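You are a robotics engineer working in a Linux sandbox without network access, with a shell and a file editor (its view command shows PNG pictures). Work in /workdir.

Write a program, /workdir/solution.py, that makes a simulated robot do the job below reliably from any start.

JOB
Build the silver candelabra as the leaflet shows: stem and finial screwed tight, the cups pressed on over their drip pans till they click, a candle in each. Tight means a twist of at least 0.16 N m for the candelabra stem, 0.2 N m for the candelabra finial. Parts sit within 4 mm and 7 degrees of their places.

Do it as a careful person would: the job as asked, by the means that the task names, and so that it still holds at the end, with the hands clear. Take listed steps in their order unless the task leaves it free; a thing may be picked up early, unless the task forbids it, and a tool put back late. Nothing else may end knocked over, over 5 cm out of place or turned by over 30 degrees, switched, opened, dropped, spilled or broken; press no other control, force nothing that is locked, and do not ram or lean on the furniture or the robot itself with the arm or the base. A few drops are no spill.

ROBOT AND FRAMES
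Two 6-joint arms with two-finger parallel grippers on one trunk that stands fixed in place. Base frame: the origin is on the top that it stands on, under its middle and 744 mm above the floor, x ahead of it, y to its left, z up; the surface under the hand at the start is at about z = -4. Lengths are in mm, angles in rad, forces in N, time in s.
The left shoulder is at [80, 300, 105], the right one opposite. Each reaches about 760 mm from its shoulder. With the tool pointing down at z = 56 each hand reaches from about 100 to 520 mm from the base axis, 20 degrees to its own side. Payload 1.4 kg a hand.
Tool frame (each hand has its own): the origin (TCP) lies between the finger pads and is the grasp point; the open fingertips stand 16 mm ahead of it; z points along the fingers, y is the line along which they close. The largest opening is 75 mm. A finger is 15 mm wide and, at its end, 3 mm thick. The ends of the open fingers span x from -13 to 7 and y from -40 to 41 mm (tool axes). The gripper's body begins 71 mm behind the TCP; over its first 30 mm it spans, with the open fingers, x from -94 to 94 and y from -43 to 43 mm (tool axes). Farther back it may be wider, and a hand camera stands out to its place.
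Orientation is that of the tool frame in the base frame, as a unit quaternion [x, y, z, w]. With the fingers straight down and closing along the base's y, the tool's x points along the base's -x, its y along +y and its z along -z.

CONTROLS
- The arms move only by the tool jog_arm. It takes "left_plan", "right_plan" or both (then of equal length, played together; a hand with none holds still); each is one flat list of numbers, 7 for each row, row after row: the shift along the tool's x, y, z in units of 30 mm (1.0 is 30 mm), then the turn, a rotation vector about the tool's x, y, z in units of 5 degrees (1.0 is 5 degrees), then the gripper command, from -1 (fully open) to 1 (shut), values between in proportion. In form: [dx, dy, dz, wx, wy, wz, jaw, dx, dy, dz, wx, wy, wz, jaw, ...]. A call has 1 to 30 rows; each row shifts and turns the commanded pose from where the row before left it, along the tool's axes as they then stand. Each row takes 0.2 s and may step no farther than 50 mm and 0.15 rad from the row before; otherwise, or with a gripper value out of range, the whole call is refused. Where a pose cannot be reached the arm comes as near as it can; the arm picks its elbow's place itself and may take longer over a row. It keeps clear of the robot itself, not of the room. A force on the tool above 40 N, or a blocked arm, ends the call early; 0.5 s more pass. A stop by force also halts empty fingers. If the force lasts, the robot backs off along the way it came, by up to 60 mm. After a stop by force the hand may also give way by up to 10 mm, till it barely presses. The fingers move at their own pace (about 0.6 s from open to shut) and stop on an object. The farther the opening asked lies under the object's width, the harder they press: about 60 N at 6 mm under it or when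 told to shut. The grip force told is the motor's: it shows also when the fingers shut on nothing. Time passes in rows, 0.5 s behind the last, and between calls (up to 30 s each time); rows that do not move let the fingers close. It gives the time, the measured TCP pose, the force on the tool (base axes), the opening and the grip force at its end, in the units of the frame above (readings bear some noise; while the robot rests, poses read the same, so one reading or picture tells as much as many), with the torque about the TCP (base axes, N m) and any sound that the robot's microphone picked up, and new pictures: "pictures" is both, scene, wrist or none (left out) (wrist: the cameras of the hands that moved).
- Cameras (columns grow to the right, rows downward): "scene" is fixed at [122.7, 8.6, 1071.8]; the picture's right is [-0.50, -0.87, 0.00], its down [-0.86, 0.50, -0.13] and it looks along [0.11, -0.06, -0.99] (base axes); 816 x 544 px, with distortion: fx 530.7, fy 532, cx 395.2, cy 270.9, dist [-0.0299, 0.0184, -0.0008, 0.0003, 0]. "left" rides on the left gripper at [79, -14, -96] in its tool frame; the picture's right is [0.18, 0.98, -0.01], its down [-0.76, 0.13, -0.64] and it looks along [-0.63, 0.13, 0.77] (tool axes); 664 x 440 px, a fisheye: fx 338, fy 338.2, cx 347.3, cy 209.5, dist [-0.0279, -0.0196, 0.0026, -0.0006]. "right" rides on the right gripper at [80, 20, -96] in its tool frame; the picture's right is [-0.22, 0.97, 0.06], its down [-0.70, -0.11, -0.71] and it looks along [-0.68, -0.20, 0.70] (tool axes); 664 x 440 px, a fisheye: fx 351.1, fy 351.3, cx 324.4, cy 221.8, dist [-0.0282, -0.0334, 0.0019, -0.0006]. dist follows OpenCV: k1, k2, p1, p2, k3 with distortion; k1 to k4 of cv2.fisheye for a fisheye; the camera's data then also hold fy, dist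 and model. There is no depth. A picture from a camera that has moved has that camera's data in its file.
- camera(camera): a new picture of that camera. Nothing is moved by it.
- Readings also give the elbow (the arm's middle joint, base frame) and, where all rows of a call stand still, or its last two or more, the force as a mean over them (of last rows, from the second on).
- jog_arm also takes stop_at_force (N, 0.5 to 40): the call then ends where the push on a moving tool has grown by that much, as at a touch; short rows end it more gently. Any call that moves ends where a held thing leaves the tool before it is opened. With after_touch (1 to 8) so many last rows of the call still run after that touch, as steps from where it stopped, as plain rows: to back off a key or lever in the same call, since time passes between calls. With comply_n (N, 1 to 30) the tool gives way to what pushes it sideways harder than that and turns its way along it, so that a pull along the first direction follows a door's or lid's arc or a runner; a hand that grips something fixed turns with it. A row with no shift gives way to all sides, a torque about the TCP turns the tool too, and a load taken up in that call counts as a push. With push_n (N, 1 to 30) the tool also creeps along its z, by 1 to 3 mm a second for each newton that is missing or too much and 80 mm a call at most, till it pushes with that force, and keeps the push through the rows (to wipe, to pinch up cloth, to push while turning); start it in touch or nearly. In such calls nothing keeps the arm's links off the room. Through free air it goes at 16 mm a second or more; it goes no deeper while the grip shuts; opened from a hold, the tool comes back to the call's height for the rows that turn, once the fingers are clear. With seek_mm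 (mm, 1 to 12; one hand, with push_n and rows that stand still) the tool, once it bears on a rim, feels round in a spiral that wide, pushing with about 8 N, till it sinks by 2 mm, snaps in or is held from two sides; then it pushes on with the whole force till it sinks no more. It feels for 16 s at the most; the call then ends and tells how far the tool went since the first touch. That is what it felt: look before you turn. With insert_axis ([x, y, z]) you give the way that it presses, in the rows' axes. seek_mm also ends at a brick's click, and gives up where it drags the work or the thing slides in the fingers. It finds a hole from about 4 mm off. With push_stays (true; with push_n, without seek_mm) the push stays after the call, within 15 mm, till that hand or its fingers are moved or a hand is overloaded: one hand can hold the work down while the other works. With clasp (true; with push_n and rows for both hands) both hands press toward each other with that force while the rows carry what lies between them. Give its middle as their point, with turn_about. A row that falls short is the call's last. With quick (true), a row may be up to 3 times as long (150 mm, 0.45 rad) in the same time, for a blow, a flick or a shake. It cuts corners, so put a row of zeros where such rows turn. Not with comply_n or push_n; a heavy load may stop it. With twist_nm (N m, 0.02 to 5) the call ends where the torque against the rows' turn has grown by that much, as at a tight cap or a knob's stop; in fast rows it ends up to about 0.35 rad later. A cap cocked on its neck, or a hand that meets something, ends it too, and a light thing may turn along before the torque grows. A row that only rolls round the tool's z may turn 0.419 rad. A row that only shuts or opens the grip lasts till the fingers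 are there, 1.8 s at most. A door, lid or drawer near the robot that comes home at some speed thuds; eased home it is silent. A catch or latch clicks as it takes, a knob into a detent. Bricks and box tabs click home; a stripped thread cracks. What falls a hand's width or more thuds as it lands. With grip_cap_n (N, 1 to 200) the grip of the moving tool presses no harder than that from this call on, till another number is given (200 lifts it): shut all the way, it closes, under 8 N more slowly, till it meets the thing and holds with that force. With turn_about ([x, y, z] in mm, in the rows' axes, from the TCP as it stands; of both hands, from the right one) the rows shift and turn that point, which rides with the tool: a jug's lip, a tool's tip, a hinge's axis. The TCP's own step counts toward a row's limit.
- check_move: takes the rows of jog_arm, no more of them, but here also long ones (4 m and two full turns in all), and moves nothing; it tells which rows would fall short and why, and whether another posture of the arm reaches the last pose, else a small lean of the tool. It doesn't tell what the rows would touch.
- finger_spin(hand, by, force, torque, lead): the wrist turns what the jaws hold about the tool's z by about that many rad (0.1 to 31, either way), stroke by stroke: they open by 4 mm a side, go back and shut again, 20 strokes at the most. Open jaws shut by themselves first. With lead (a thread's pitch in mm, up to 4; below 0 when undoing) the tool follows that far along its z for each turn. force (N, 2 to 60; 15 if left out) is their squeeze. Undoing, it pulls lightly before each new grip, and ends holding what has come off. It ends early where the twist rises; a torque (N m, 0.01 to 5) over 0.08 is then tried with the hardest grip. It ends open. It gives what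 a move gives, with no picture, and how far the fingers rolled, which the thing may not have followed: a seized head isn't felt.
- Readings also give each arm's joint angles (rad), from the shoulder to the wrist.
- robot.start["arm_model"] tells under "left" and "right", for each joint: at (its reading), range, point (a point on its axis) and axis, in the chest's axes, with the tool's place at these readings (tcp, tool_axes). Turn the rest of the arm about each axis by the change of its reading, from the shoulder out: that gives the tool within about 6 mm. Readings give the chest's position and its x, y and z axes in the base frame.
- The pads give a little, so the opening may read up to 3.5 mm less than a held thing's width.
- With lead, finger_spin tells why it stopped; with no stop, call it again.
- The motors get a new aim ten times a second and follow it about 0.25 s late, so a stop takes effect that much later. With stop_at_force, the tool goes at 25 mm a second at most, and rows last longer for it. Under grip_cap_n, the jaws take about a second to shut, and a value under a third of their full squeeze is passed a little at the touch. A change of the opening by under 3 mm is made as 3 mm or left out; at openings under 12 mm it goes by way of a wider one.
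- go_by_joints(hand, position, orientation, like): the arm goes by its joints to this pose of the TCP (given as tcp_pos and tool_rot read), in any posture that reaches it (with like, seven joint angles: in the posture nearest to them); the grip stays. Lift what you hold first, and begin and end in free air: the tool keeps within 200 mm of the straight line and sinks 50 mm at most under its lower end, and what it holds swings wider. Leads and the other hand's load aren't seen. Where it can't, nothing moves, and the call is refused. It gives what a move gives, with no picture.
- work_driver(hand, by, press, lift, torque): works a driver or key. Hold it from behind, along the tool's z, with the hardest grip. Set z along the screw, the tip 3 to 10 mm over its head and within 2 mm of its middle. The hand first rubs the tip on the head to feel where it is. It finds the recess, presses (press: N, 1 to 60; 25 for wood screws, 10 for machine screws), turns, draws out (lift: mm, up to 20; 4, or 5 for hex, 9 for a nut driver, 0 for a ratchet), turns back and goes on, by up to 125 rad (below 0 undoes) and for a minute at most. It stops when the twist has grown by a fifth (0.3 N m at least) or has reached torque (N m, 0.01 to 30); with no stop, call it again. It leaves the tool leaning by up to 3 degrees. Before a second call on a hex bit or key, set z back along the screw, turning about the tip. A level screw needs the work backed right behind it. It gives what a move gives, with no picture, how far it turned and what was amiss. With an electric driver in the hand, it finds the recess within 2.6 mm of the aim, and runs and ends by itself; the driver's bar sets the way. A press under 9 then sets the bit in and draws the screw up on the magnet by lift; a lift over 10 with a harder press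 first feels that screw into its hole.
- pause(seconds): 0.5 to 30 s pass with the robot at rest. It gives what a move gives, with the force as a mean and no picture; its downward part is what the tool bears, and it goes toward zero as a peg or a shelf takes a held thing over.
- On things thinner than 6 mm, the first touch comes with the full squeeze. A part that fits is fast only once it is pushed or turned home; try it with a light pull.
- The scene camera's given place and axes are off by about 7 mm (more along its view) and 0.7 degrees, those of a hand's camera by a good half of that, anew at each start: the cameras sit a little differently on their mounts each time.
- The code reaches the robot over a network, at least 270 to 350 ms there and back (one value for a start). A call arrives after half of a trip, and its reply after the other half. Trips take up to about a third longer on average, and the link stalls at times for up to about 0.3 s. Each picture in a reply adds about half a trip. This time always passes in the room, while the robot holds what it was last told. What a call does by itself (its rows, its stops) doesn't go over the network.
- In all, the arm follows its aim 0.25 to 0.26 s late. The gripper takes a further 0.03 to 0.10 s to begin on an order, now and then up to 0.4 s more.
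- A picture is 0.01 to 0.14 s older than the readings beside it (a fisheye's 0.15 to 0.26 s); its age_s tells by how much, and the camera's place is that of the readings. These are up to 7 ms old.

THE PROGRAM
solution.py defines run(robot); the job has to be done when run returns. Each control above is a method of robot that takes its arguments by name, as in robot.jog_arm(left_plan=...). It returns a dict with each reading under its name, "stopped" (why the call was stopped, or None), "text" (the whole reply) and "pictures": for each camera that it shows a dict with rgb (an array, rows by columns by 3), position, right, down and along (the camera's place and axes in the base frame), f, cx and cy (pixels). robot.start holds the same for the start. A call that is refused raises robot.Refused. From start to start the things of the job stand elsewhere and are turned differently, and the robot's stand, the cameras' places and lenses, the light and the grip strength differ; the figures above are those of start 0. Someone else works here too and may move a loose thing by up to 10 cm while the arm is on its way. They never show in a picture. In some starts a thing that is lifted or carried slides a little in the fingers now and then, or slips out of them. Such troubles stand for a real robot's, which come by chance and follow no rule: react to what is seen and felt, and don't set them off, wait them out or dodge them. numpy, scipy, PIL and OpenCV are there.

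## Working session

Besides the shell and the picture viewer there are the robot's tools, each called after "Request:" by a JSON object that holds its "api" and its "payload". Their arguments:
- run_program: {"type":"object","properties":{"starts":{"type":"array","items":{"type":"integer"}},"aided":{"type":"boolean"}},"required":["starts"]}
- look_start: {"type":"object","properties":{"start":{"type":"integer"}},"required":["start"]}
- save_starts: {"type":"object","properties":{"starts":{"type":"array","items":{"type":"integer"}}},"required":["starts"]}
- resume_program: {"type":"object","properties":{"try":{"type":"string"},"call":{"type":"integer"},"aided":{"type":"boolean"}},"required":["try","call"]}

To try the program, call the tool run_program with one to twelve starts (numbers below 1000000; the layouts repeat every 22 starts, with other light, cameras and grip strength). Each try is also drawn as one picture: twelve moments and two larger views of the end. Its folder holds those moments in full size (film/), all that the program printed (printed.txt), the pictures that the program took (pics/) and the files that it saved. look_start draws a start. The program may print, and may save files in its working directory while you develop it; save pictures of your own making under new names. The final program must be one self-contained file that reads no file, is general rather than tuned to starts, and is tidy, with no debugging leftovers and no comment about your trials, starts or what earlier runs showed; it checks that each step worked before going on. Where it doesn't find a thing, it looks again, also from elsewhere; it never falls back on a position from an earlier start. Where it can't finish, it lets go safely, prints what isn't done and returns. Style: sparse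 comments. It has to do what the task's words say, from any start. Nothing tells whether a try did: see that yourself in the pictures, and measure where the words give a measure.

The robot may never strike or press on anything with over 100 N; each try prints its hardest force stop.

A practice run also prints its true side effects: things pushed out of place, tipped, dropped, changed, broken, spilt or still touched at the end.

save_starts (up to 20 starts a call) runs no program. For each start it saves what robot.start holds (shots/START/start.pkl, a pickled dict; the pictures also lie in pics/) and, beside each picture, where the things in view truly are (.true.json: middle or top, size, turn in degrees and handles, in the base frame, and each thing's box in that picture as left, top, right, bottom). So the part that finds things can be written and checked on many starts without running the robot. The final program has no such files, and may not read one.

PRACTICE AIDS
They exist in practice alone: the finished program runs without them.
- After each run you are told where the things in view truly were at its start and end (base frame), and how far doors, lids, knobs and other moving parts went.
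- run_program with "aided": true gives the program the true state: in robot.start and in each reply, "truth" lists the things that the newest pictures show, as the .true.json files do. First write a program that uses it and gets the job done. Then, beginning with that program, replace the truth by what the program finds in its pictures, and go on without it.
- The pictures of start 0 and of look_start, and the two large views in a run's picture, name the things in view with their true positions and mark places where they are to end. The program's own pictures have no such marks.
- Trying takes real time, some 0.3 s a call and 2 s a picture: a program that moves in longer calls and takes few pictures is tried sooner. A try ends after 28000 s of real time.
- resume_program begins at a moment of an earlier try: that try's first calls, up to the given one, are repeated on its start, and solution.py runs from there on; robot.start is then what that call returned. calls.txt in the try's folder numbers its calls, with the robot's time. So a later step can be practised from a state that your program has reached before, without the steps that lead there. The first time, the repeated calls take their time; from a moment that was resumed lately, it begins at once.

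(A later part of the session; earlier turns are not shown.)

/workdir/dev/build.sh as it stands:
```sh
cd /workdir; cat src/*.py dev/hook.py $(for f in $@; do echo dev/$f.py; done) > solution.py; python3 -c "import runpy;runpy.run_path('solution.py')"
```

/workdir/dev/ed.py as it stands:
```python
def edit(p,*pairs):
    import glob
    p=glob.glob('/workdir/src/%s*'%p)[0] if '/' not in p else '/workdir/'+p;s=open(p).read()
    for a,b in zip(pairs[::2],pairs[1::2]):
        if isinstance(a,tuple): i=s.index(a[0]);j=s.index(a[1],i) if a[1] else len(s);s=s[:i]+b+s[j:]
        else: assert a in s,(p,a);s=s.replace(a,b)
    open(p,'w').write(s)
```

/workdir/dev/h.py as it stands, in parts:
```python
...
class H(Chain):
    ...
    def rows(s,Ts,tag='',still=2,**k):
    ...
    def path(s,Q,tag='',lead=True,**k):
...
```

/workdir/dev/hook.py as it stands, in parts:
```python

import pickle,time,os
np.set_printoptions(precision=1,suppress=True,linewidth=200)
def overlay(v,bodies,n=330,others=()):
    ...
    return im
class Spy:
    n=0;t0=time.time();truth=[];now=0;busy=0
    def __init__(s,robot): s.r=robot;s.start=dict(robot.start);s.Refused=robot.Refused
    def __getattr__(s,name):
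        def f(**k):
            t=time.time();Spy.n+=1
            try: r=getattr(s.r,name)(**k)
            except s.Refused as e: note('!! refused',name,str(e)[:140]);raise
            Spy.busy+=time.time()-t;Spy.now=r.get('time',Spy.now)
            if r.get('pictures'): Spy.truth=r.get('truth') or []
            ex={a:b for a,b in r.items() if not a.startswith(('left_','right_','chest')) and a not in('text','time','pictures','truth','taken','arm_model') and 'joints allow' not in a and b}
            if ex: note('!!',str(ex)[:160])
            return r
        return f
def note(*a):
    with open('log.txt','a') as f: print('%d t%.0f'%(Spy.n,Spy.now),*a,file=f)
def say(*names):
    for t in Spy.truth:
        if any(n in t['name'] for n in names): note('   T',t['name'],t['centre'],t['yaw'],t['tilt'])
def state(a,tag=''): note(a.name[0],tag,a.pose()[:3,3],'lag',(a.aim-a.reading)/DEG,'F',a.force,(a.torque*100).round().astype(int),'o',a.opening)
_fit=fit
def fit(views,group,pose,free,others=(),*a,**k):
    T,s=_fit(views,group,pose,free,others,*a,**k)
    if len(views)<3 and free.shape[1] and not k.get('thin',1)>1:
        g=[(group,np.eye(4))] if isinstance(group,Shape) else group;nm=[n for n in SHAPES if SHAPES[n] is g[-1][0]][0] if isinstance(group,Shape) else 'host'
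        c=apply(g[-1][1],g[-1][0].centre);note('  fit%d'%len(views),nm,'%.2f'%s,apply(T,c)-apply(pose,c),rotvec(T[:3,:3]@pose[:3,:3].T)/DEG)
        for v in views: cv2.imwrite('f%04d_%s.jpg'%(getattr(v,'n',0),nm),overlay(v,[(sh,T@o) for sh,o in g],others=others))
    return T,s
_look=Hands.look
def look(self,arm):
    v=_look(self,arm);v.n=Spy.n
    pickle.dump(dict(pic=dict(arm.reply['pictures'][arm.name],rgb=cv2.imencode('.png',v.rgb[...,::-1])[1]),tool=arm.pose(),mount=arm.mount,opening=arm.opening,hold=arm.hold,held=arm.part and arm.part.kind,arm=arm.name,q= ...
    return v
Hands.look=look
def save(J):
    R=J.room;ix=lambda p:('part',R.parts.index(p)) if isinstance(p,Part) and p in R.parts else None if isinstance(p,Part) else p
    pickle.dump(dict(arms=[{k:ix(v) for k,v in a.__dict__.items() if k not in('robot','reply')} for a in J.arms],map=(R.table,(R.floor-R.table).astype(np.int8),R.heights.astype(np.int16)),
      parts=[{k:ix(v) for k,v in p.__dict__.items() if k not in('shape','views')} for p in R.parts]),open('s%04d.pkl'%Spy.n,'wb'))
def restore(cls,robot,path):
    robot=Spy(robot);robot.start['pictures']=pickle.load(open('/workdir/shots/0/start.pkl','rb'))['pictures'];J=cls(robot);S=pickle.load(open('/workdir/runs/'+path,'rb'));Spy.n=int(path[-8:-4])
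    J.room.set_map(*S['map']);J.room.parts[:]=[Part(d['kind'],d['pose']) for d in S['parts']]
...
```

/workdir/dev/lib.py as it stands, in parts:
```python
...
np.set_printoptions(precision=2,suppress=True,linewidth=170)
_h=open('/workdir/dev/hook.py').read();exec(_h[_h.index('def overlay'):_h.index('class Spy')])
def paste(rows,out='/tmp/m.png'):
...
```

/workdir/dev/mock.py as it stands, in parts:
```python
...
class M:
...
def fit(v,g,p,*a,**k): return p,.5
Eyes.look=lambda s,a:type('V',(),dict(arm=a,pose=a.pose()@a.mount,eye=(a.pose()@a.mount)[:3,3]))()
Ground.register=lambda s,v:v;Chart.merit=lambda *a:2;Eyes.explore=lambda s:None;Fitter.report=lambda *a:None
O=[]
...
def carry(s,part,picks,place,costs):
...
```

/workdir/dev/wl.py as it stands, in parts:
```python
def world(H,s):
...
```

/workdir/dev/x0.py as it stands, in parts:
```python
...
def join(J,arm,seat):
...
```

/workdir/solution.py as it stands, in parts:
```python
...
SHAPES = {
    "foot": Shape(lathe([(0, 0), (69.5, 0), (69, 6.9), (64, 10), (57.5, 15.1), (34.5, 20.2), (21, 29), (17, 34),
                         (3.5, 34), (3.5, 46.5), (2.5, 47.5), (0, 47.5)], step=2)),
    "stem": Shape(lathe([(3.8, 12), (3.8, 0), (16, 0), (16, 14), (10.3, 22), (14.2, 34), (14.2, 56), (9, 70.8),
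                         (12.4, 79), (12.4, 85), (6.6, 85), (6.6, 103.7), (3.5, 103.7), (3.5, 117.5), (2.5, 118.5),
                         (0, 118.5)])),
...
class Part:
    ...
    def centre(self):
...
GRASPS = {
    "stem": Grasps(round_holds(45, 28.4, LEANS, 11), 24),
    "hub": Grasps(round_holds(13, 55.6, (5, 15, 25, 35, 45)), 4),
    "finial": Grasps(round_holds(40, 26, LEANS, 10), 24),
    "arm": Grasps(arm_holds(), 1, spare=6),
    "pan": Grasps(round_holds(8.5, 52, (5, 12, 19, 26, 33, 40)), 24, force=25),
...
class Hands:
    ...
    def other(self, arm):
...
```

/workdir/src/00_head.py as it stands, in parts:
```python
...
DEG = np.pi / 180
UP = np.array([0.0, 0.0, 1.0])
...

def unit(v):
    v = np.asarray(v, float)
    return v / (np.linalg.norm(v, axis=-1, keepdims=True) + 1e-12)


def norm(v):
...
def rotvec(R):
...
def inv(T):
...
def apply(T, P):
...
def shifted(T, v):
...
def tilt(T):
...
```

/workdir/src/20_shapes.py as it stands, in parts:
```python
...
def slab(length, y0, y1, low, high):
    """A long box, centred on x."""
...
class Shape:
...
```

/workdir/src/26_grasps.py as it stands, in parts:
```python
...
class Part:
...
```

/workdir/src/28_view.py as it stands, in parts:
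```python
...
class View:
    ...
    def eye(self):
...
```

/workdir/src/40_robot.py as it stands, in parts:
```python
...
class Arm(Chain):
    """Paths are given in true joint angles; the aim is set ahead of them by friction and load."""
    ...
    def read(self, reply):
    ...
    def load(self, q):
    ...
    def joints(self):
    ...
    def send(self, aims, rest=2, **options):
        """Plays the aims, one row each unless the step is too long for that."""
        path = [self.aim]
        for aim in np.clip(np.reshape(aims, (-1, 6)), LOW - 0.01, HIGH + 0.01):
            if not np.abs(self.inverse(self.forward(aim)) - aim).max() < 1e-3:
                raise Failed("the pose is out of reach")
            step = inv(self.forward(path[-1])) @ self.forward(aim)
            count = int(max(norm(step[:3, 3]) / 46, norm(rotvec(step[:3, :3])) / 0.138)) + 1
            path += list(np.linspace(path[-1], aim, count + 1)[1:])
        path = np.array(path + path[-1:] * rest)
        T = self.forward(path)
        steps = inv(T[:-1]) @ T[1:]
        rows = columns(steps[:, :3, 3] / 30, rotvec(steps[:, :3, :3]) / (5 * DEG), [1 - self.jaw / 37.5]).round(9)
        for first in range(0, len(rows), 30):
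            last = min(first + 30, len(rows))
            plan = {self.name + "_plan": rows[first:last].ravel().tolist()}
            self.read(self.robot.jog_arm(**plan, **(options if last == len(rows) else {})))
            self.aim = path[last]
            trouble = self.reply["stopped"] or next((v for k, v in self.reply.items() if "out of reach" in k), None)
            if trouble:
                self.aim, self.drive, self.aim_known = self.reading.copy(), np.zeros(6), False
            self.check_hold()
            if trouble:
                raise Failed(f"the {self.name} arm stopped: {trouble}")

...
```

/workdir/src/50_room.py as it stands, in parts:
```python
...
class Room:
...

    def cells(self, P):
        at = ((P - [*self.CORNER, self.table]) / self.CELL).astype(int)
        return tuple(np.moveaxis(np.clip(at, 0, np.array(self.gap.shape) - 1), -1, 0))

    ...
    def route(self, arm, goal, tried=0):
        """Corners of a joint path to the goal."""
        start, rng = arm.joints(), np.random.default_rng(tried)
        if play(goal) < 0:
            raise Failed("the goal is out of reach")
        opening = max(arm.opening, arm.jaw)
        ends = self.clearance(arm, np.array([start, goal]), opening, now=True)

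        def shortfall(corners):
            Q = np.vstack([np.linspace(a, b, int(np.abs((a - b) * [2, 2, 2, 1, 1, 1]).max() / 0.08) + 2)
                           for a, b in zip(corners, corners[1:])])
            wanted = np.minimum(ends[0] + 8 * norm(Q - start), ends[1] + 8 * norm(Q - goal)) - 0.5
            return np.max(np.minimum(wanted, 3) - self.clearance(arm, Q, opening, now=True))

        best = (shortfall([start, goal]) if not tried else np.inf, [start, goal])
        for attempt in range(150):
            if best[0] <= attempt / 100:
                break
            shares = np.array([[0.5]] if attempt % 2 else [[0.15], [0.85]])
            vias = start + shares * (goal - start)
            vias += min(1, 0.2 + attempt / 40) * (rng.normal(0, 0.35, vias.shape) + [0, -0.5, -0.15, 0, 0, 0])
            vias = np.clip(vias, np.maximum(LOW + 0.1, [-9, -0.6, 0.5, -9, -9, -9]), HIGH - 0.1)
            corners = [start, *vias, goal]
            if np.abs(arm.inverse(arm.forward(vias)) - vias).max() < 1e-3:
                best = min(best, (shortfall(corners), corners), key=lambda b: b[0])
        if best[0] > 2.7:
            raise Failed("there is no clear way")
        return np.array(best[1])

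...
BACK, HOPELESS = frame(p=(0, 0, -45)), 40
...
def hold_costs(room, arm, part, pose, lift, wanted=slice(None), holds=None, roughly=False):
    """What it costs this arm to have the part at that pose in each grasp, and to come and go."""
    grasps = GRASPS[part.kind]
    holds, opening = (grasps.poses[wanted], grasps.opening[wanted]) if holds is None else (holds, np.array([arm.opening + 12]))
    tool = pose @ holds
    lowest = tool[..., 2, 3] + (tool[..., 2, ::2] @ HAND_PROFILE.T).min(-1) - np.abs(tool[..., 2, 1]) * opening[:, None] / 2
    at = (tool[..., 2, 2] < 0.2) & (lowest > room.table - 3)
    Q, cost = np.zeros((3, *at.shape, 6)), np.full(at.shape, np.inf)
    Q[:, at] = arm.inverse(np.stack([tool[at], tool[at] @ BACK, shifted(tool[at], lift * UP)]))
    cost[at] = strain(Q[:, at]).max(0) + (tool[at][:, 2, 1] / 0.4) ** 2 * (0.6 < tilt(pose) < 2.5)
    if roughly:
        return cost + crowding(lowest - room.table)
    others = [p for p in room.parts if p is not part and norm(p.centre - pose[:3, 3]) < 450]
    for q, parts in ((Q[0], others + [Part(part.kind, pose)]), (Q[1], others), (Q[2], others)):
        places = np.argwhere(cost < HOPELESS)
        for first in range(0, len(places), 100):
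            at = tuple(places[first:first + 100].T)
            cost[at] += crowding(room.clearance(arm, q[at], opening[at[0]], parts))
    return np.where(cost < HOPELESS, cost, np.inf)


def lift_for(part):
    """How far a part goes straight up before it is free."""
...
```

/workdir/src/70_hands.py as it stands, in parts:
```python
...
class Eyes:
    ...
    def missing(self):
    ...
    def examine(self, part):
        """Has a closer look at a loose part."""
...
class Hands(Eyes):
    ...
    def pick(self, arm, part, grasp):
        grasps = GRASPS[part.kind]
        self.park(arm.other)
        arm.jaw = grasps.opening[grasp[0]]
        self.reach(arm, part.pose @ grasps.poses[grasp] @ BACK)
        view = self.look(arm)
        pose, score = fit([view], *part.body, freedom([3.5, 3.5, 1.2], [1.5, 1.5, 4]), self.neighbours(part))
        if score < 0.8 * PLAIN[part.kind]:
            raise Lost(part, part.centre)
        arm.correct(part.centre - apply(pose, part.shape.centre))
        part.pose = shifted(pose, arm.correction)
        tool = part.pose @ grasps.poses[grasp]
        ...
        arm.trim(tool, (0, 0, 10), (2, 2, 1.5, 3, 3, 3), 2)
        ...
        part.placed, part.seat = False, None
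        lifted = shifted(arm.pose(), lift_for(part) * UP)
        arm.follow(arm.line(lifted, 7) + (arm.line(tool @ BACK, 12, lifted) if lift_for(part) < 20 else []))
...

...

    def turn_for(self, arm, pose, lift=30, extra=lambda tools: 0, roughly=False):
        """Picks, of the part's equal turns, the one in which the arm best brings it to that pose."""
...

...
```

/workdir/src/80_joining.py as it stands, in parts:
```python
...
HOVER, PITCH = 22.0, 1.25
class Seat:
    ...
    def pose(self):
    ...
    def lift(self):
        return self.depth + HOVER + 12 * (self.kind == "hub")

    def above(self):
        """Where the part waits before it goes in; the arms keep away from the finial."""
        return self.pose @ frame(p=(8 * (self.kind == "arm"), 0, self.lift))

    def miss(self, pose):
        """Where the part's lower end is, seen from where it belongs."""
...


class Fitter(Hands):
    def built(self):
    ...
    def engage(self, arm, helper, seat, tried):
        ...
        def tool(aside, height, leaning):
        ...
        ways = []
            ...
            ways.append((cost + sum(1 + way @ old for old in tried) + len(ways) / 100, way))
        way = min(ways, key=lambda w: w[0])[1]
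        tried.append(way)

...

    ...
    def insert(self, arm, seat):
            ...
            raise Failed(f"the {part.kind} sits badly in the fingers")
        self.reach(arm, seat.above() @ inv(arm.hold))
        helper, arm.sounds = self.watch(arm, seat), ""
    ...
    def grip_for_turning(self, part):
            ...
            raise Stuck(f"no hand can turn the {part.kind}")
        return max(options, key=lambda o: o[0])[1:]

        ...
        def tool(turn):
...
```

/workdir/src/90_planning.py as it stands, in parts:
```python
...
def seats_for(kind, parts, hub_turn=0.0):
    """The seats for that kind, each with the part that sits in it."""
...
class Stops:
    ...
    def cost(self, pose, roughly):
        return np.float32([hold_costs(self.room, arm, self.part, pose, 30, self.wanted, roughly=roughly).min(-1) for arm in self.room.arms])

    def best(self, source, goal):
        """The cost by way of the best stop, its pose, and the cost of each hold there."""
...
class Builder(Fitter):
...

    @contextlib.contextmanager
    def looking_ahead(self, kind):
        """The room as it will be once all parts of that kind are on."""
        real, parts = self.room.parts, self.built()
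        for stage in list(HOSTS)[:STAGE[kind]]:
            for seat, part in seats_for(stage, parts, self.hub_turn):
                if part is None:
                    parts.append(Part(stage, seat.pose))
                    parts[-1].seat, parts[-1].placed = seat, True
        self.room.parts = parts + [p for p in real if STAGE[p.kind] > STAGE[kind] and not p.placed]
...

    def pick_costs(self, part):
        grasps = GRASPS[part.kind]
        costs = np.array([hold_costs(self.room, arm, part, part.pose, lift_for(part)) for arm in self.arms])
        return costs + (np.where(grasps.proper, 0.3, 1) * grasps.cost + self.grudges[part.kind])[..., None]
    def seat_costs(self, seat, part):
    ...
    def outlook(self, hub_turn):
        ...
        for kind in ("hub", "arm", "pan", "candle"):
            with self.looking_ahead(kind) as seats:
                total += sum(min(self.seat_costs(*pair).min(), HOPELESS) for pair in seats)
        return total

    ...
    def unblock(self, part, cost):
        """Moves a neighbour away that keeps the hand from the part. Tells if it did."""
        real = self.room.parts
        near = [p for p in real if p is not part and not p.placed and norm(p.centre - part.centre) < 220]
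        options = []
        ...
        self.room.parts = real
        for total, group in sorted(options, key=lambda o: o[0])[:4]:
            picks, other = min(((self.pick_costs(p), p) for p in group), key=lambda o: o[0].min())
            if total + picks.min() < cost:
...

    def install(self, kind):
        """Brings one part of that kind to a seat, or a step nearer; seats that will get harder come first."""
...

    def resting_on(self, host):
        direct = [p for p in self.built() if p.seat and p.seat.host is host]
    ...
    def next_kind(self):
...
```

```bash
cd /workdir && export OMP_NUM_THREADS=1 && python3 - <<'E'
exec(open('/workdir/dev/ed.py').read())
edit('50',"    def cells(self, P):",'''    @contextlib.contextmanager
    def imagining(self, parts):
        real, self.parts = self.parts, parts
        try:
            yield
        finally:
            self.parts = real

    def cells(self, P):''')
edit('80',"    def above(self):",'''    def ghost(self):
        part = Part(self.kind, self.pose)
        part.seat, part.placed = self, True
        return part

    def above(self):''')
edit('90',("    @contextlib.contextmanager\n    def looking_ahead","    def pick_costs"),'''    def looking_ahead(self, kind):
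        """The room as it will be once all parts of that kind are on."""
        parts = self.built()
        for stage in list(HOSTS)[:STAGE[kind]]:
            parts += [seat.ghost() for seat, sitter in seats_for(stage, parts, self.hub_turn) if sitter is None]
        return self.room.imagining(parts + [p for p in self.room.parts if STAGE[p.kind] > STAGE[kind] and not p.placed])

''','''            with self.looking_ahead(kind) as seats:
                total += sum(min(self.seat_costs(*pair).min(), HOPELESS) for pair in seats)
''','''            with self.looking_ahead(kind):
                total += sum(min(self.seat_costs(p.seat, p).min(), HOPELESS) for p in self.built() if p.kind == kind)
''',("        real = self.room.parts\n        near =","        for total, group in"),'''        near = [p for p in self.room.parts if p is not part and not p.placed and norm(p.centre - part.centre) < 220]
        near, options = sorted(near, key=lambda p: norm(p.centre - part.centre) - p.top)[:5], []
        for group in [*itertools.combinations(near, 1), *itertools.combinations(near, 2)]:
            with self.room.imagining([p for p in self.room.parts if p not in group]):
                options.append((self.pick_costs(part).min() + DETOUR * len(group), group))
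''',("    def install(self","    def resting_on"),'''    def next_move(self, kind):
        """The first step of the easiest way to seat all parts of that kind: a part, its next place, the costs there."""
        seats, sitters = zip(*seats_for(kind, self.room.parts, self.hub_turn))
        sources = {p: self.pick_costs(p).min(-1) for p in self.room.parts if p.kind == kind and not p.placed}
        every, others = frozenset(range(len(seats))), [p for p in self.room.parts if p.kind != kind]

        @functools.cache
        def goal(k, filled):
            with self.room.imagining(others + [seats[j].ghost() for j in filled]):
                return self.seat_costs(seats[k], seats[k].ghost())

        @functools.cache
        def way(part, k, filled):
            source, end = sources[part], goal(k, filled)
            direct = ((source + end).min(), seats[k], end)
            return direct if direct[0] <= DETOUR + source.min() + end.min() else min(direct, stops.best(source, end), key=first)

        @functools.cache
        def plan(loose, filled, may_shift):
            options = []
            for k in every - filled if loose else ():
                for part in {sitters[k]} & loose or loose:
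                    cost, *place = way(part, k, filled)
                    rest = plan(loose - {part}, filled | {k}, True)[0]
                    options.append((min(cost, 999) * (1 + len(loose) / 50) + rest, part, *place))
                # A lying arm can be put in from one side only, so it may have to go by way of another socket.
                for j in filled if may_shift and kind == "arm" and sitters[k] not in loose else ():
                    if not self.resting_on(sitters[j]):
                        cost = DETOUR + 1 + (goal(j, filled - {j}) + goal(k, filled - {j})).min()
                        rest = plan(loose, filled - {j} | {k}, False)[0]
                        options.append((cost + rest, sitters[j], seats[k], goal(k, filled - {j})))
            return min(options, key=first, default=(0,))

        taken = frozenset(k for k in every if sitters[k] and sitters[k].placed)
        ends = [*sources.values(), *(goal(k, filled - {k}) for k in every for filled in (taken, every))]
        stops = self.stops(next(iter(sources)), ends)
        return plan(frozenset(sources), taken, True)[1:]

    def install(self, kind):
        part, place, costs = self.next_move(kind)
        picks = self.pick_costs(part)
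        if not (part.placed or part.examined) and (picks.min() > 2 or part.merit < 1.15):
            self.examine(part)
        elif picks.min() < 4 or not self.unblock(part, picks.min()):
            self.carry(part, picks, place, costs)

''',"key=lambda o: o[0]","key=first")
edit('00',"def unit(v):",'''def first(option):
    return option[0]


def unit(v):''')
edit('40',"for first in range(0, len(rows), 30):\n            last = min(first + 30, len(rows))\n            plan = {self.name + \"_plan\": rows[first:last]","for start in range(0, len(rows), 30):\n            last = min(start + 30, len(rows))\n            plan = {self.name + \"_plan\": rows[start:last]")
edit('50',"for first in range(0, len(places), 100):\n            at = tuple(places[first:first + 100].T)","for start in range(0, len(places), 100):\n            at = tuple(places[start:start + 100].T)","key=lambda b: b[0]","key=first")
edit('70',"key=lambda o: o[0]","key=first");edit('80',"key=lambda o: o[0]","key=first","key=lambda w: w[0]","key=first")
E
timeout 570 python3 dev/mock.py 3 4 5 6 7 > /tmp/a.txt 2>&1 & timeout 570 python3 dev/mock.py 16 9 10 20 8 >/tmp/b.txt 2>&1; wait; cat /tmp/a.txt /tmp/b.txt | cut -c1-330
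```

```text
3 cpu140 t1163 stL_ stR l170 huL fiR l135 arL arL_ arR arR^ arL arL paL paR paR paR cuR cuR cuL cuR_ cuL caR caR caR caR
4 cpu143 t1180 stR r170 huR fiL_ fiR r135 arL arL arL_ arR arR^ arR_ arR paR paR paR paR cuR cuR cuR_ cuR cuR_ cuL caR caR caR caR
5 cpu110 t1183 stR r110 huR fiL r115 arL arR^ arL arR_ arR arL^ arL paR paR paR paR cuR cuR cuR_ cuL cuR_ cuL nohelper caR caR caR caR_ caL nohelper
Traceback (most recent call last):
  File "/workdir/dev/mock.py", line 58, in <module>
    with contextlib.redirect_stdout(sys.stdout if VERB else None): B.build()
                                                                   ~~~~~~~^^
  File "/workdir/src/90_planning.py", line 266, in build
    self.install(kind)
    ~~~~~~~~~~~~^^^^^^
  File "/workdir/src/90_planning.py", line 201, in install
    elif picks.min() < 4 or not self.unblock(part, picks.min()):
                                ~~~~~~~~~~~~^^^^^^^^^^^^^^^^^^^
  File "/workdir/src/90_planning.py", line 152, in unblock
    picks, other = min(((self.pick_costs(p), p) for p in group), key=first.min())
                                                                     ^^^^^^^^^
AttributeError: 'function' object has no attribute 'min'
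16 cpu100 t1259 stR r170 huR fiR r135 arR arR^ arR arR^ arL arR^ arR_ arL paR paR paR paR cuR cuR cuR_ cuR cuR_ cuR caR caR caR caR
9 cpu92 t668 stR_ stR r50 huR fiR_ fiR r95 arL !(the goal is out of reach) arL arR^[5,5] arL arL arR_ arR_ arR_ arR_ arR_ arR_ arR_ STUCK loop
10 cpu86 t1126 stR l145 huR fiR_ fiR r125 arL arL arR arL^ arR[4,1] paR paR paR paR cuR cuR cuR cuR_ cuL caR caR caR caR_ caL nohelper
20 cpu56 t493 stR r100 huR_ huR fiR_ fiR r115 arR_ arL[2,9] !(the goal is out of reach) arL[3,9] !(the goal is out of reach) arL[4,9] !(the goal is out of reach) arL[5,9] !(the goal is out of reach) STUCK mock
8 cpu89 t1053 stL r170 huR fiR r135 arL arR arR arR paR paR paR paR cuR cuR cuR_ cuR cuR_ cuR caR caR caR caR
```

```bash
cd /workdir && df -h . | tail -1; du -sh runs; ls runs/024_start12 | head -12 | tr '\n' ' '; ls -la runs/024_start12/pics | sed -n 4,14p; head -5 runs/024_start12/calls.txt | cut -c1-150
```

```text
/dev/vda        252G  3.1G   79G   4% /
1.2G	runs
calls.txt film film.png log.txt pics printed.txt sends.pkl solution.py v0008.pkl v0012.pkl v0015.pkl v0018.pkl -rw-r--r-- 1 agent agent    273 Jan  1  1970 000_left.json
-rw-r--r-- 1 agent agent 377022 Jan  1  1970 000_left.png
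-rw-r--r-- 1 agent agent    274 Jan  1  1970 000_right.json
-rw-r--r-- 1 agent agent 489375 Jan  1  1970 000_right.png
-rw-r--r-- 1 agent agent    275 Jan  1  1970 000_scene.json
-rw-r--r-- 1 agent agent 698802 Jan  1  1970 000_scene.png
-rw-r--r-- 1 agent agent    277 Jan  1  1970 010_left.json
-rw-r--r-- 1 agent agent 398540 Jan  1  1970 010_left.png
-rw-r--r-- 1 agent agent    274 Jan  1  1970 015_left.json
-rw-r--r-- 1 agent agent 420044 Jan  1  1970 015_left.png
-rw-r--r-- 1 agent agent    273 Jan  1  1970 019_left.json
1 3.2 s jog_arm
2 4.2 s go_by_joints
3 7.3 s jog_arm
4 8.3 s go_by_joints
5 15.2 s jog_arm
```

```bash
cd /workdir && export OMP_NUM_THREADS=1 && python3 - <<'E'
exec(open('/workdir/dev/ed.py').read())
edit('90',"key=first.min())","key=lambda o: o[0].min())","pose, 30, self.wanted","pose, 30 * UP, self.wanted","lift_for(part))","lift_for(part) * UP)")
edit('50',"shifted(tool[at], lift * UP)","shifted(tool[at], lift)")
edit('70',"lift=30, extra","lift=30 * UP, extra")
edit('80','''        return self.depth + HOVER + 12 * (self.kind == "hub")
''','''        """Where the part waits before it goes in; the arms keep away from the finial."""
        return self.pose[:3, :3] @ [8 * (self.kind == "arm"), 0, self.depth + HOVER + 12 * (self.kind == "hub")]
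''',("    def above(self):","    def miss("),"","seat.above() @","shifted(seat.pose, seat.lift) @")
edit('dev/hook.py',("class Spy:",None),'''class Spy:
    n=0;t0=time.time();truth=[];now=0;busy=0;last={}
    def __init__(s,robot): s.r=robot;s.start=dict(robot.start);s.Refused=robot.Refused
    def __getattr__(s,name):
        def f(**k):
            t=time.time()
            try: r=getattr(s.r,name)(**k)
            except s.Refused as e: note('!! refused',name,str(e)[:140]);raise
            Spy.n+=1;Spy.busy+=time.time()-t;Spy.now=r.get('time',Spy.now)
            if r.get('pictures'): Spy.truth=r.get('truth') or []
            ex={a:b for a,b in r.items() if not a.startswith(('left_','right_','chest')) and a not in('text','time','pictures','truth','taken','arm_model') and 'joints allow' not in a and b}
            if ex: note('!!',str(ex)[:160])
            return r
        return f
def note(*a):
    with open('log.txt','a') as f: __import__('builtins').print('%d t%.0f'%(Spy.n,Spy.now),*a,file=f)
def print(*a): note('## PRINT',*a,*([f.name for f in traceback.extract_tb(a[0].__traceback__) if len(f.name)>1] if isinstance(a[0],Exception) else []))
NAME={'foot':'foot','stem':'a stem','hub':'hub','finial':'finial','arm':'a arm','pan':'drip pan','cup':' cup','candle':'red candle'}
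def say(kind,near):
    T=[t for t in Spy.truth if NAME[kind] in t['name']]
    if T: t=min(T,key=lambda t:norm(t['centre']-near));note('   T',t['name'],t['centre'],'yaw',t['yaw'],'tilt',t['tilt'],'d',t['centre']-near)
def state(a,tag=''): note(a.name[0],tag,a.pose()[:3,3],'lag',(a.aim-a.reading)/DEG,'F',a.force,(a.torque*100).round().astype(int),'o',a.opening)
_fit=fit
def fit(views,group,pose,free,others=(),*a,**k):
    T,s=_fit(views,group,pose,free,others,*a,**k);by=sys._getframe(1).f_code.co_name
    if by not in('merit','fit_trays','evidence'):
        g=[(group,np.eye(4))] if isinstance(group,Shape) else group;nm=[n for n in SHAPES if SHAPES[n] is g[-1][0]][0] if isinstance(group,Shape) else 'host%d'%len(g)
        c=a[0] if a else apply(g[-1][1],g[-1][0].centre);note('  ',by,''.join(v.arm.name[0] for v in views),nm,'%.2f'%s,apply(T,c)-apply(pose,c),rotvec(T[:3,:3]@pose[:3,:3].T)/DEG)
        for v in views: cv2.imwrite('f%04d_%s_%s.jpg'%(v.n,by,nm),overlay(v,[(sh,T@o) for sh,o in g],others=others))
    return T,s
def wrapm(cls,name,before=None,after=None):
    f=getattr(cls,name)
    def g(*a,**k):
        if before: before(*a,**k)
        r=f(*a,**k)
        if after: after(r,*a,**k)
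        return r
    setattr(cls,name,g)
def _looked(v,self,arm):
    v.n=Spy.n
    pickle.dump(dict(pic=dict(arm.reply['pictures'][arm.name],rgb=cv2.imencode('.png',v.rgb[...,::-1])[1]),tool=arm.pose(),mount=arm.mount,opening=arm.opening,hold=arm.hold,held=arm.part and arm.part.kind,arm=arm.name,q=arm.joints(),offset=arm.offset,q2=arm.other.joints(),o2=arm.other.opening,truth=Spy.truth,parts=[(p.kind,p.pose,p.placed) for p in self.room.parts]),open('v%04d.pkl'%Spy.n,'wb'))
wrapm(Eyes,'look',after=_looked)
def save(B,pending=None):
    class P(pickle.Pickler):
        def persistent_id(s,o):
            if isinstance(o,Spy): return 'robot',
            if isinstance(o,type) and globals().get(o.__name__) is o: return 'class',o.__name__
            if isinstance(o,Shape): return next((('shape',n) for n in SHAPES if SHAPES[n] is o),('mat',(o.box[1]-2).tolist()))
            if isinstance(o,dict) and 'pictures' in o: return 'reply',{k:v for k,v in o.items() if k!='pictures'}
            if isinstance(o,np.ndarray) and o.nbytes>2e5:
                n='a%08x.npz'%zlib.crc32(o.tobytes())
                if not os.path.exists(n): np.savez_compressed(n,o)
                return 'array',n
    P(open('s%04d.pkl'%Spy.n,'wb')).dump((B,pending))
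def restore(robot,path):
    class U(pickle.Unpickler):
        def persistent_load(s,p):
            k=p[0]
            return robot if k=='robot' else globals()[p[1]] if k=='class' else SHAPES[p[1]] if k=='shape' else p[1] if k=='reply' else np.load(os.path.dirname(path)+'/'+p[1])['arr_0'] if k=='array' else Shape(slab(2*p[1][0],-p[1][1],p[1][1],0,6))
    B,pending=U(open(path,'rb')).load();B.grudges={k:np.zeros((2,len(g.cost))) for k,g in GRASPS.items()}
    return B,pending
_send=Arm.send
def send(self,aims,rest=2,**o):
    try: _send(self,aims,rest,**o)
    finally:
        with open('sends.pkl','ab') as f: pickle.dump(dict(n=Spy.n,t=Spy.now,h=self.name,aim=self.aim,read=self.reading,q=self.joints(),F=self.force,M=self.torque,o=self.opening,jaw=self.jaw,g=self.reply[self.name+'_grasp_force'],rows=len(aims),rest=rest,held=self.part and self.part.kind,by=sys._getframe(2).f_code.co_name),f)
Arm.send=send
_settle=Arm.settle
def settle(self):
    a=self.reading;_settle(self);d=(self.reading-a)/DEG
    if np.abs(d).max()>2.5: note('settle moved',d,'lag',(self.aim-self.reading)/DEG)
Arm.settle=settle
def report(self,arm,seat,t):
    if arm.part is None: return state(arm,t)
    p=arm.pose()@arm.hold;note('  ',t,seat.miss(p),'tilt',rotvec(seat.pose[:3,:3].T@p[:3,:3])/DEG,'F',arm.force)
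Fitter.report=report
def _carry(s,part,picks,place,costs):
    t=picks+costs[...,None];a,k,j=np.unravel_index(t.argmin(),t.shape);G=GRASPS[part.kind];seat=isinstance(place,Seat)
    note('# carry',part.kind,part.centre.round(),'lr'[a],k,'%.1f %.1f'%(picks[a,k,j],costs[a,k]),'seat' if seat else 'table',(place.pose if seat else place)[:3,3].round(),'lean %.0f'%(180-tilt(G.poses[k,0])/DEG))
wrapm(Builder,'carry',_carry)
wrapm(Builder,'next_kind',save)
wrapm(Hands,'pick',after=lambda r,s,arm,part,g:(note('   picked',arm.width),say(part.kind,part.centre)))
wrapm(Fitter,'insert',lambda s,arm,seat:(save(s,('insert',arm,seat)),note('   insert')))
wrapm(Fitter,'gauge',after=lambda r,s,arm,*a:say(arm.part.kind,arm.part.centre))
wrapm(Fitter,'check_seat',lambda s,part,seat,v:say(part.kind,apply(seat.pose,part.shape.centre)),lambda r,s,part,seat,v:note('# seated',part.kind,seat.miss(part.pose),'%.1f'%(tilt(inv(seat.pose)@part.pose)/DEG),part.fast))
wrapm(Builder,'recover',lambda s,t:note('# recover'))
wrapm(Eyes,'examine',lambda s,p:note('# examine',p.kind,p.centre,'%.2f'%p.merit))
wrapm(Eyes,'peek',after=lambda r,s,p,*a:note('   peek',p,[v.n for v in r]))
wrapm(Chart,'search',after=lambda r,s,*a:note('   search',*['%s%s%.1f'%(p.kind[:3],p.centre[:2].round().astype(int),p.merit) for p in r[0] if len(r[0])<6],'|',*['%s%s%.1f'%(p.kind[:3],p.centre[:2].round().astype(int),p.merit) for p in r[1]][:5]))
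wrapm(Eyes,'explore',after=lambda r,s:note('# explored',{k:v for k,v in s.missing().items() if v},'table %.1f'%s.room.table))
RESUME=STOP=None
_run=run
def run(robot):
    global Builder
    robot=Spy(robot)
    if STOP: wrapm(Builder,'next_kind',after=lambda r,s:STOP(r,s) and (_ for _ in ()).throw(SystemExit))
    if RESUME:
        B,pending=restore(robot,'/workdir/runs/'+RESUME);Spy.n=int(RESUME[-8:-4]);B.explore=lambda:None;Builder=lambda r:B
        if pending:
            def nk(): del B.next_kind;getattr(B,pending[0])(*pending[1:]);return B.next_kind()
            B.next_kind=nk
    try: _run(robot)
    except SystemExit: pass
    except Exception: note('## CRASH',traceback.format_exc()[-900:])
    note('# end real %.0f busy %.0f cpu %.0f mem %d'%(time.time()-Spy.t0,Spy.busy,time.process_time(),resource.getrusage(0).ru_maxrss/1000))
''',"import pickle,time,os","import pickle,time,os,sys,traceback,zlib,resource")
E
sh dev/build.sh && grep -n "report" src/*.py | wc -l
```

```text
9
```

```bash
cd /workdir && export OMP_NUM_THREADS=1 && cat > dev/dry.py <<'E'
# dry run of hook + src on the mock (first stages only)
import shutil
__name__='dry';src=open('/workdir/dev/mock.py').read()
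exec(src.replace("Eyes.look=lambda","_=lambda").replace("Eyes.explore=lambda s:None","Eyes.explore=lambda s:world(s,0)"))
exec(open('/workdir/dev/hook.py').read())
shutil.rmtree('/workdir/runs/dry',ignore_errors=True);os.makedirs('/workdir/runs/dry');os.chdir('/workdir/runs/dry')
rb=M();STOP=lambda k,B:k=='finial';run(rb);RESUME='dry/'+sorted(glob.glob('s0*'))[-2];run(rb)
os.system("grep -A12 '##' log.txt | head -30; grep '#' log.txt | tail -4")
E
python3 dev/dry.py 2>&1 | cut -c1-170 | tail -30
```

```text
  File "<string>", line 115, in run
  File "/workdir/src/90_planning.py", line 287, in run
    builder.build()
    ~~~~~~~~~~~~~^^
  File "/workdir/src/90_planning.py", line 252, in build
    trouble, kind = None, self.next_kind()
                          ~~~~~~~~~~~~~~^^
  File "<string>", line 113, in nk
  File "<string>", line 47, in g
  File "<string>", line 96, in <lambda>
  File "<string>", line 67, in save
_pickle.PicklingError: Can't pickle <class 'dry.Builder'>: it's not the same object as dry.Builder
--
90 t221 ## CRASH Traceback (most recent call last):
  File "<string>", line 115, in run
  File "/workdir/src/90_planning.py", line 287, in run
    builder.build()
    ~~~~~~~~~~~~~^^
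  File "/workdir/src/90_planning.py", line 252, in build
    trouble, kind = None, self.next_kind()
                          ~~~~~~~~~~~~~~^^
  File "<string>", line 113, in nk
  File "<string>", line 47, in g
  File "<string>", line 96, in <lambda>
  File "<string>", line 67, in save
_pickle.PicklingError: Can't pickle <class 'dry.Builder'>: it's not the same object as dry.Builder
90 t221 ## CRASH Traceback (most recent call last):
90 t221 # end real 24 busy 0 cpu 49 mem 239
90 t221 ## CRASH Traceback (most recent call last):
90 t221 # end real 49 busy 0 cpu 49 mem 239
```

```bash
cd /workdir && export OMP_NUM_THREADS=1 && python3 - <<'E'
exec(open('/workdir/dev/ed.py').read())
edit('dev/hook.py',("        B,pending=restore","    try: _run"),'''        B,pending=restore(robot,'/workdir/runs/'+RESUME);Spy.n=int(RESUME[-8:-4]);Builder.explore=lambda s:None;Builder.__init__=lambda s,r:s.__dict__.update(B.__dict__);_nk=Builder.next_kind
        def nk(s): Builder.next_kind=_nk;getattr(s,pending[0])(*pending[1:]);return s.next_kind()
        if pending: Builder.next_kind=nk
''',"    global Builder\n","")
E
python3 dev/dry.py 2>&1 | cut -c1-170 | tail -30
```

```text
numpy/linalg/_linalg.py:2431: RuntimeWarning: invalid value encountered in 
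  r = _umath_linalg.det(a, signature=signature)
91 t225 ## CRASH (moved[:, :3, :3] @ T[:3, :3].T)] / 1e-5
                                                        ~~~~~~^^^^^^^^^^^^^^^^^^^^^^^^^^^^^^^^
  File "/workdir/src/00_head.py", line 54, in rotvec
    return Rotation.from_matrix(R).as_rotvec()
           ~~~~~~~~~~~~~~~~~~~~^^^
  File "scipy/spatial/transform/_rotation.pyx", line 1159, in scipy.spatial.transform._rotation.Rotation.from_matrix
    u, s, vh = gufunc(a, signature=signature)
               ~~~~~~^^^^^^^^^^^^^^^^^^^^^^^^
    raise LinAlgError("SVD did not converge")
numpy.linalg.LinAlgError: SVD did not converge

112 t221 # seated hub [0. 0. 0.] 0.0 False
112 t221 # end real 24 busy 0 cpu 25 mem 211
91 t225 ## CRASH (moved[:, :3, :3] @ T[:3, :3].T)] / 1e-5
91 t225 # end real 24 busy 0 cpu 25 mem 211
```

```bash
cd /workdir && python3 - <<'E'
exec(open('/workdir/dev/ed.py').read())
edit('dev/hook.py',"def print(*a): note(","def print(*a): Spy.fails+=1;note(","busy=0;last={}","busy=0;fails=0")
E
echo "STOP=lambda k,B:Spy.fails>=3" > dev/xr.py; sh dev/build.sh xr
```

```text
(no output)
```

Request:
{"api": "run_program", "payload": {"starts": [0,8,15], "aided": true}}

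```text
start 0: the program ran to its end; ended at 1781 s after 744 calls; force stops 0; side effects: none; picture: runs/025_start0/film.png
truly, at the start (base frame, mm): candelabra foot middle [420.0, -33.0, 19.0], turned -105.0 degrees; candelabra hub middle [129.0, -17.0, 7.0], turned -159.0 degrees; candelabra arm middle [308.0, 127.0, 9.0], turned 5.0 degrees; drip pan middle [222.0, -205.0, 17.0], turned 53.0 degrees; red candle middle [224.0, -328.0, 51.0], turned 178.0 degrees; candelabra arm middle [220.0, 199.0, 11.0], turned -106.0 degrees; drip pan middle [302.0, -203.0, 17.0], turned 6.0 degrees; red candle middle [307.0, -355.0, 51.0], turned -177.0 degrees; candelabra arm middle [297.0, 265.0, 15.0], turned -109.0 degrees; drip pan middle [382.0, -200.0, 17.0], turned -7.0 degrees; red candle middle [387.0, -352.0, 51.0], turned 108.0 degrees; candelabra arm middle [617.0, 263.0, 5.0], turned -153.0 degrees; drip pan middle [462.0, -197.0, 17.0], turned 87.0 degrees; red candle middle [467.0, -349.0, 51.0], turned -44.0 degrees; candelabra stem middle [441.0, 84.0, 11.0], turned -153.0 degrees; candelabra finial middle [156.0, 282.0, 9.0], turned 59.0 degrees
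truly, at the end (base frame, mm): candelabra foot middle [420.0, -39.0, 19.0], turned -107.0 degrees; candelabra hub middle [420.0, -39.0, 126.0], turned 151.0 degrees; candelabra arm middle [473.0, -69.0, 146.0], turned -29.0 degrees; drip pan middle [222.0, -206.0, 17.0], turned 52.0 degrees; red candle middle [224.0, -328.0, 51.0], turned 178.0 degrees; candelabra arm middle [390.0, -93.0, 146.0], turned -119.0 degrees; drip pan middle [302.0, -203.0, 17.0], turned 6.0 degrees; red candle middle [307.0, -355.0, 51.0], turned -177.0 degrees; candelabra arm middle [367.0, -10.0, 146.0], turned 151.0 degrees; drip pan middle [382.0, -200.0, 17.0], turned -7.0 degrees; red candle middle [387.0, -352.0, 51.0], turned 108.0 degrees; candelabra arm middle [450.0, 14.0, 146.0], turned 61.0 degrees; drip pan middle [462.0, -197.0, 17.0], turned 87.0 degrees; red candle middle [467.0, -349.0, 51.0], turned -44.0 degrees; candelabra stem middle [420.0, -39.0, 89.0], turned -67.0 degrees; candelabra finial middle [420.0, -39.0, 171.0], turned 145.0 degrees

start 8: the program ran to its end; ended at 2043 s after 872 calls; force stops 0; side effects: none; picture: runs/025_start8/film.png
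truly, at the start (base frame, mm): candelabra foot middle [350.0, -130.0, 17.0], turned -101.0 degrees; candelabra hub middle [382.0, 79.0, 12.0], turned -123.0 degrees; candelabra arm middle [257.0, -59.0, 2.0], turned 157.0 degrees; drip pan middle [199.0, -296.0, 15.0], turned -99.0 degrees; red candle middle [176.0, -446.0, 48.0], turned 179.0 degrees; candelabra arm middle [303.0, 161.0, 14.0], turned 177.0 degrees; drip pan middle [278.0, -309.0, 15.0], turned 156.0 degrees; red candle middle [255.0, -459.0, 48.0], turned 69.0 degrees; candelabra arm middle [168.0, 121.0, 6.0], turned -116.0 degrees; drip pan middle [358.0, -321.0, 15.0], turned -155.0 degrees; red candle middle [334.0, -471.0, 48.0], turned -24.0 degrees; candelabra arm middle [525.0, 135.0, 6.0], turned -19.0 degrees; drip pan middle [437.0, -333.0, 15.0], turned 42.0 degrees; red candle middle [413.0, -484.0, 48.0], turned 99.0 degrees; candelabra stem middle [216.0, -127.0, 7.0], turned -154.0 degrees; candelabra finial middle [427.0, -64.0, 7.0], turned 97.0 degrees
truly, at the end (base frame, mm): candelabra foot middle [349.0, -135.0, 17.0], turned -106.0 degrees; candelabra hub middle [350.0, -136.0, 123.0], turned -158.0 degrees; candelabra arm middle [327.0, -80.0, 143.0], turned 112.0 degrees; drip pan middle [199.0, -296.0, 15.0], turned -99.0 degrees; red candle middle [176.0, -446.0, 48.0], turned 177.0 degrees; candelabra arm middle [539.0, -462.0, 2.0], turned 137.0 degrees; drip pan middle [278.0, -309.0, 15.0], turned 156.0 degrees; red candle middle [255.0, -459.0, 48.0], turned 69.0 degrees; candelabra arm middle [406.0, -113.0, 143.0], turned 22.0 degrees; drip pan middle [357.0, -321.0, 15.0], turned -155.0 degrees; red candle middle [334.0, -471.0, 48.0], turned -24.0 degrees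; candelabra arm middle [194.0, -131.0, 2.0], turned 41.0 degrees; drip pan middle [436.0, -334.0, 15.0], turned 42.0 degrees; red candle middle [413.0, -484.0, 48.0], turned 99.0 degrees; candelabra stem middle [349.0, -135.0, 87.0], turned 46.0 degrees; candelabra finial middle [349.0, -135.0, 168.0], turned 21.0 degrees

start 15: the program ran to its end; ended at 812 s after 339 calls; force stops 0; side effects: none; picture: runs/025_start15/film.png
truly, at the start (base frame, mm): candelabra foot middle [368.0, -191.0, 16.0], turned 140.0 degrees; candelabra hub middle [402.0, -33.0, 7.0], turned 164.0 degrees; candelabra arm middle [235.0, 160.0, 12.0], turned -179.0 degrees; drip pan middle [252.0, -373.0, 14.0], turned -154.0 degrees; red candle middle [261.0, -524.0, 47.0], turned 39.0 degrees; candelabra arm middle [212.0, 21.0, 8.0], turned 107.0 degrees; drip pan middle [331.0, -368.0, 14.0], turned -71.0 degrees; red candle middle [341.0, -520.0, 47.0], turned -55.0 degrees; candelabra arm middle [439.0, 167.0, 11.0], turned -166.0 degrees; drip pan middle [411.0, -363.0, 14.0], turned 77.0 degrees; red candle middle [421.0, -515.0, 47.0], turned 122.0 degrees; candelabra arm middle [435.0, 207.0, 32.0], turned 6.0 degrees; drip pan middle [491.0, -358.0, 14.0], turned -155.0 degrees; red candle middle [496.0, -482.0, 47.0], turned 102.0 degrees; candelabra stem middle [88.0, 89.0, 7.0], turned -174.0 degrees; candelabra finial middle [561.0, 121.0, 6.0], turned 57.0 degrees
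truly, at the end (base frame, mm): candelabra foot middle [364.0, -197.0, 16.0], turned 132.0 degrees; candelabra hub middle [364.0, -197.0, 123.0], turned -150.0 degrees; candelabra arm middle [235.0, 160.0, 12.0], turned -179.0 degrees; drip pan middle [252.0, -373.0, 14.0], turned -154.0 degrees; red candle middle [261.0, -524.0, 47.0], turned 39.0 degrees; candelabra arm middle [212.0, 21.0, 8.0], turned 107.0 degrees; drip pan middle [331.0, -368.0, 14.0], turned -71.0 degrees; red candle middle [341.0, -520.0, 47.0], turned -55.0 degrees; candelabra arm middle [439.0, 167.0, 11.0], turned -166.0 degrees; drip pan middle [411.0, -363.0, 14.0], turned 77.0 degrees; red candle middle [421.0, -515.0, 47.0], turned 122.0 degrees; candelabra arm middle [435.0, 207.0, 32.0], turned 6.0 degrees; drip pan middle [491.0, -358.0, 14.0], turned -155.0 degrees; red candle middle [496.0, -482.0, 47.0], turned 102.0 degrees; candelabra stem middle [364.0, -197.0, 86.0], turned -86.0 degrees; candelabra finial middle [107.0, -200.0, 6.0], turned 10.0 degrees
```

```bash
cd /workdir; for s in 0 8 15; do echo == $s; grep '#' runs/025_start$s/log.txt | cut -c1-150; done
```

```text
== 0
103 t225 # explored {} table -1.4
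103 t225 # carry stem [442.  85.  14.] l 7 0.2 0.6 seat [421. -31.  32.] lean 53
134 t316 # seated stem [ 0.9 -0.1  5.2] 0.5 False
199 t503 # seated stem [-0.5 -0.7  0. ] 0.2 True
199 t503 # carry hub [131. -16.   9.] r 4 2.7 0.1 seat [427. -37. 117.] lean 25
236 t578 # seated hub [-0.3  0.4 -0.8] 0.4 False
236 t578 # examine finial [157.4 283.5  11.2] 1.23
251 t621 # carry finial [158. 284.  12.] r 10 2.9 0.7 seat [427. -37. 138.] lean 61
288 t699 # seated finial [ 0.6 -0.2  7.8] 0.2 False
398 t999 # seated finial [-0.6  0.8  1.4] 1.4 True
398 t999 # carry arm [220. 199.  16.] r 173 0.7 0.6 seat [409. -25. 138.] lean 95
407 t1027 ## PRINT the arm sits badly in the fingers build install carry insert
407 t1027 # recover
430 t1076 # carry arm [128.  80.   8.] r 177 1.2 0.6 seat [405. -27. 139.] lean 83
514 t1247 ## PRINT the arm does not go in build install carry insert
514 t1247 # recover
537 t1295 # carry arm [309. 127.  12.] l 354 1.2 2.3 seat [439. -47. 139.] lean 74
565 t1363 # seated arm [ 0.1 -0.7 -0.1] 1.4 False
565 t1363 # carry arm [125.  82.   8.] r 149 0.3 0.3 seat [403. -27. 139.] lean 78
598 t1439 # seated arm [ 0.1 -0.   1. ] 1.5 False
598 t1439 # carry arm [367.  -6. 149.] l 71 0.0 0.1 seat [411. -55. 139.] lean 51
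630 t1510 # seated arm [-1.  -0.1  1.1] 2.3 False
630 t1510 # examine arm [617.5 264.3   9. ] 1.40
641 t1549 # carry arm [617. 263.   8.] l 4306 2.1 0.1 table [151.  49.   6.] lean 54
659 t1592 # carry arm [125.  82.   7.] l 189 0.6 0.1 seat [431. -19. 139.] lean 71
689 t1660 # seated arm [-0.2 -0.1 -0.3] 1.6 False
689 t1660 # carry arm [297. 265.  20.] r 641 0.6 1.5 seat [403. -27. 139.] lean 89
723 t1734 # seated arm [-0.4  0.2 -0.1] 1.6 False
723 t1734 # carry pan [ 223. -205.   19.] r 4 0.1 0.1 seat [ 374. -121.  160.] lean 19
734 t1764 ## PRINT the pan is gone build install carry pick
734 t1764 # recover
743 t1781 # end real 1773 busy 1587 cpu 171 mem 357
== 8
215 t507 # explored {'candle': 1} table -3.0
215 t507 # carry stem [ 210. -129.   10.] l 7 0.9 0.6 seat [ 343. -134.   30.] lean 53
247 t578 # seated stem [0.4 0.  5.3] 0.5 False
312 t762 # seated stem [-0.1 -0.3  0.7] 2.7 True
312 t762 # carry hub [377.  75.  15.] r 2 0.8 0.1 seat [ 345. -136.  115.] lean 15
342 t825 # seated hub [-0.5 -0.6 -0.7] 0.5 False
342 t825 # examine finial [421.  -68.2   8.5] 1.10
355 t858 # carry finial [419. -64.  11.] r 18 0.9 2.7 seat [ 344. -136.  136.] lean 90
388 t924 # seated finial [0.2 0.8 7.2] 1.0 False
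493 t1199 # seated finial [-0.8  0.2  1.6] 1.3 True
493 t1199 # carry arm [520. 129.  10.] l 1158 0.6 6.6 seat [ 354. -152.  136.] lean 91
538 t1299 ## PRINT the path is out of reach build install carry insert engage follow
538 t1299 # recover
583 t1405 # carry arm [162. 119.  11.] l 670 1.2 0.4 seat [ 362. -127.  137.] lean 74
615 t1484 # seated arm [-0.2 -0.   0.4] 2.3 False
615 t1484 # carry arm [251. -62.   5.] r 189 0.5 0.1 seat [ 334. -118.  137.] lean 71
653 t1571 # seated arm [-1.3 -0.4  1.8] 3.0 False
653 t1571 # carry arm [299. 156.  19.] r 115 1.2 1.5 seat [ 353. -154.  137.] lean 60
736 t1747 ## PRINT the arm does not go in build install carry insert
736 t1747 # recover
763 t1809 # carry arm [ 527. -466.    7.] r 111 1.2 0.1 seat [ 353. -154.  137.] lean 71
845 t1976 ## PRINT the arm does not go in build install carry insert
845 t1976 # recover
872 t2043 # end real 1983 busy 1793 cpu 171 mem 380
== 15
103 t222 # explored {} table -5.1
103 t222 # carry stem [97. 87.  9.] r 7 0.3 0.5 seat [ 374. -193.   29.] lean 53
135 t316 # seated stem [-0.   0.7  5.1] 1.1 False
200 t498 # seated stem [ 0.6 -0.1  0.4] 1.1 True
200 t498 # carry hub [409. -36.  10.] l 8 0.2 0.4 seat [ 371. -198.  114.] lean 45
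239 t576 # seated hub [-0.8  1.  -0.3] 0.6 False
239 t576 # carry finial [568. 117.   7.] l 75 0.6 0.0 table [ 230. -186.    6.] lean 63
257 t615 # carry finial [ 197. -177.   10.] r 7 0.2 0.6 seat [ 370. -197.  135.] lean 53
267 t640 ## PRINT the finial is gone build install carry insert reach move follow send send check_hold
267 t640 # recover
290 t689 # examine finial [ 114.4 -201.5    8.6] 1.76
303 t729 # carry finial [ 114. -202.    7.] r 116 6.0 0.0 table [ 214. -204.    6.] lean 108
308 t743 ## PRINT the right arm stopped: row 9 (row 9: the arm would meet the robot's body; short by 8.0 mm and 0.052 rad) build install carry pick re
308 t743 # recover
320 t767 # carry finial [ 114. -202.    7.] r 116 7.3 0.0 table [ 214. -204.    6.] lean 108
327 t788 ## PRINT the right arm stopped: row 8 (row 8: the arm would meet the robot's body; short by 11.0 mm and 0.052 rad) build install carry pick r
327 t788 # recover
339 t812 # end real 678 busy 584 cpu 75 mem 358
```

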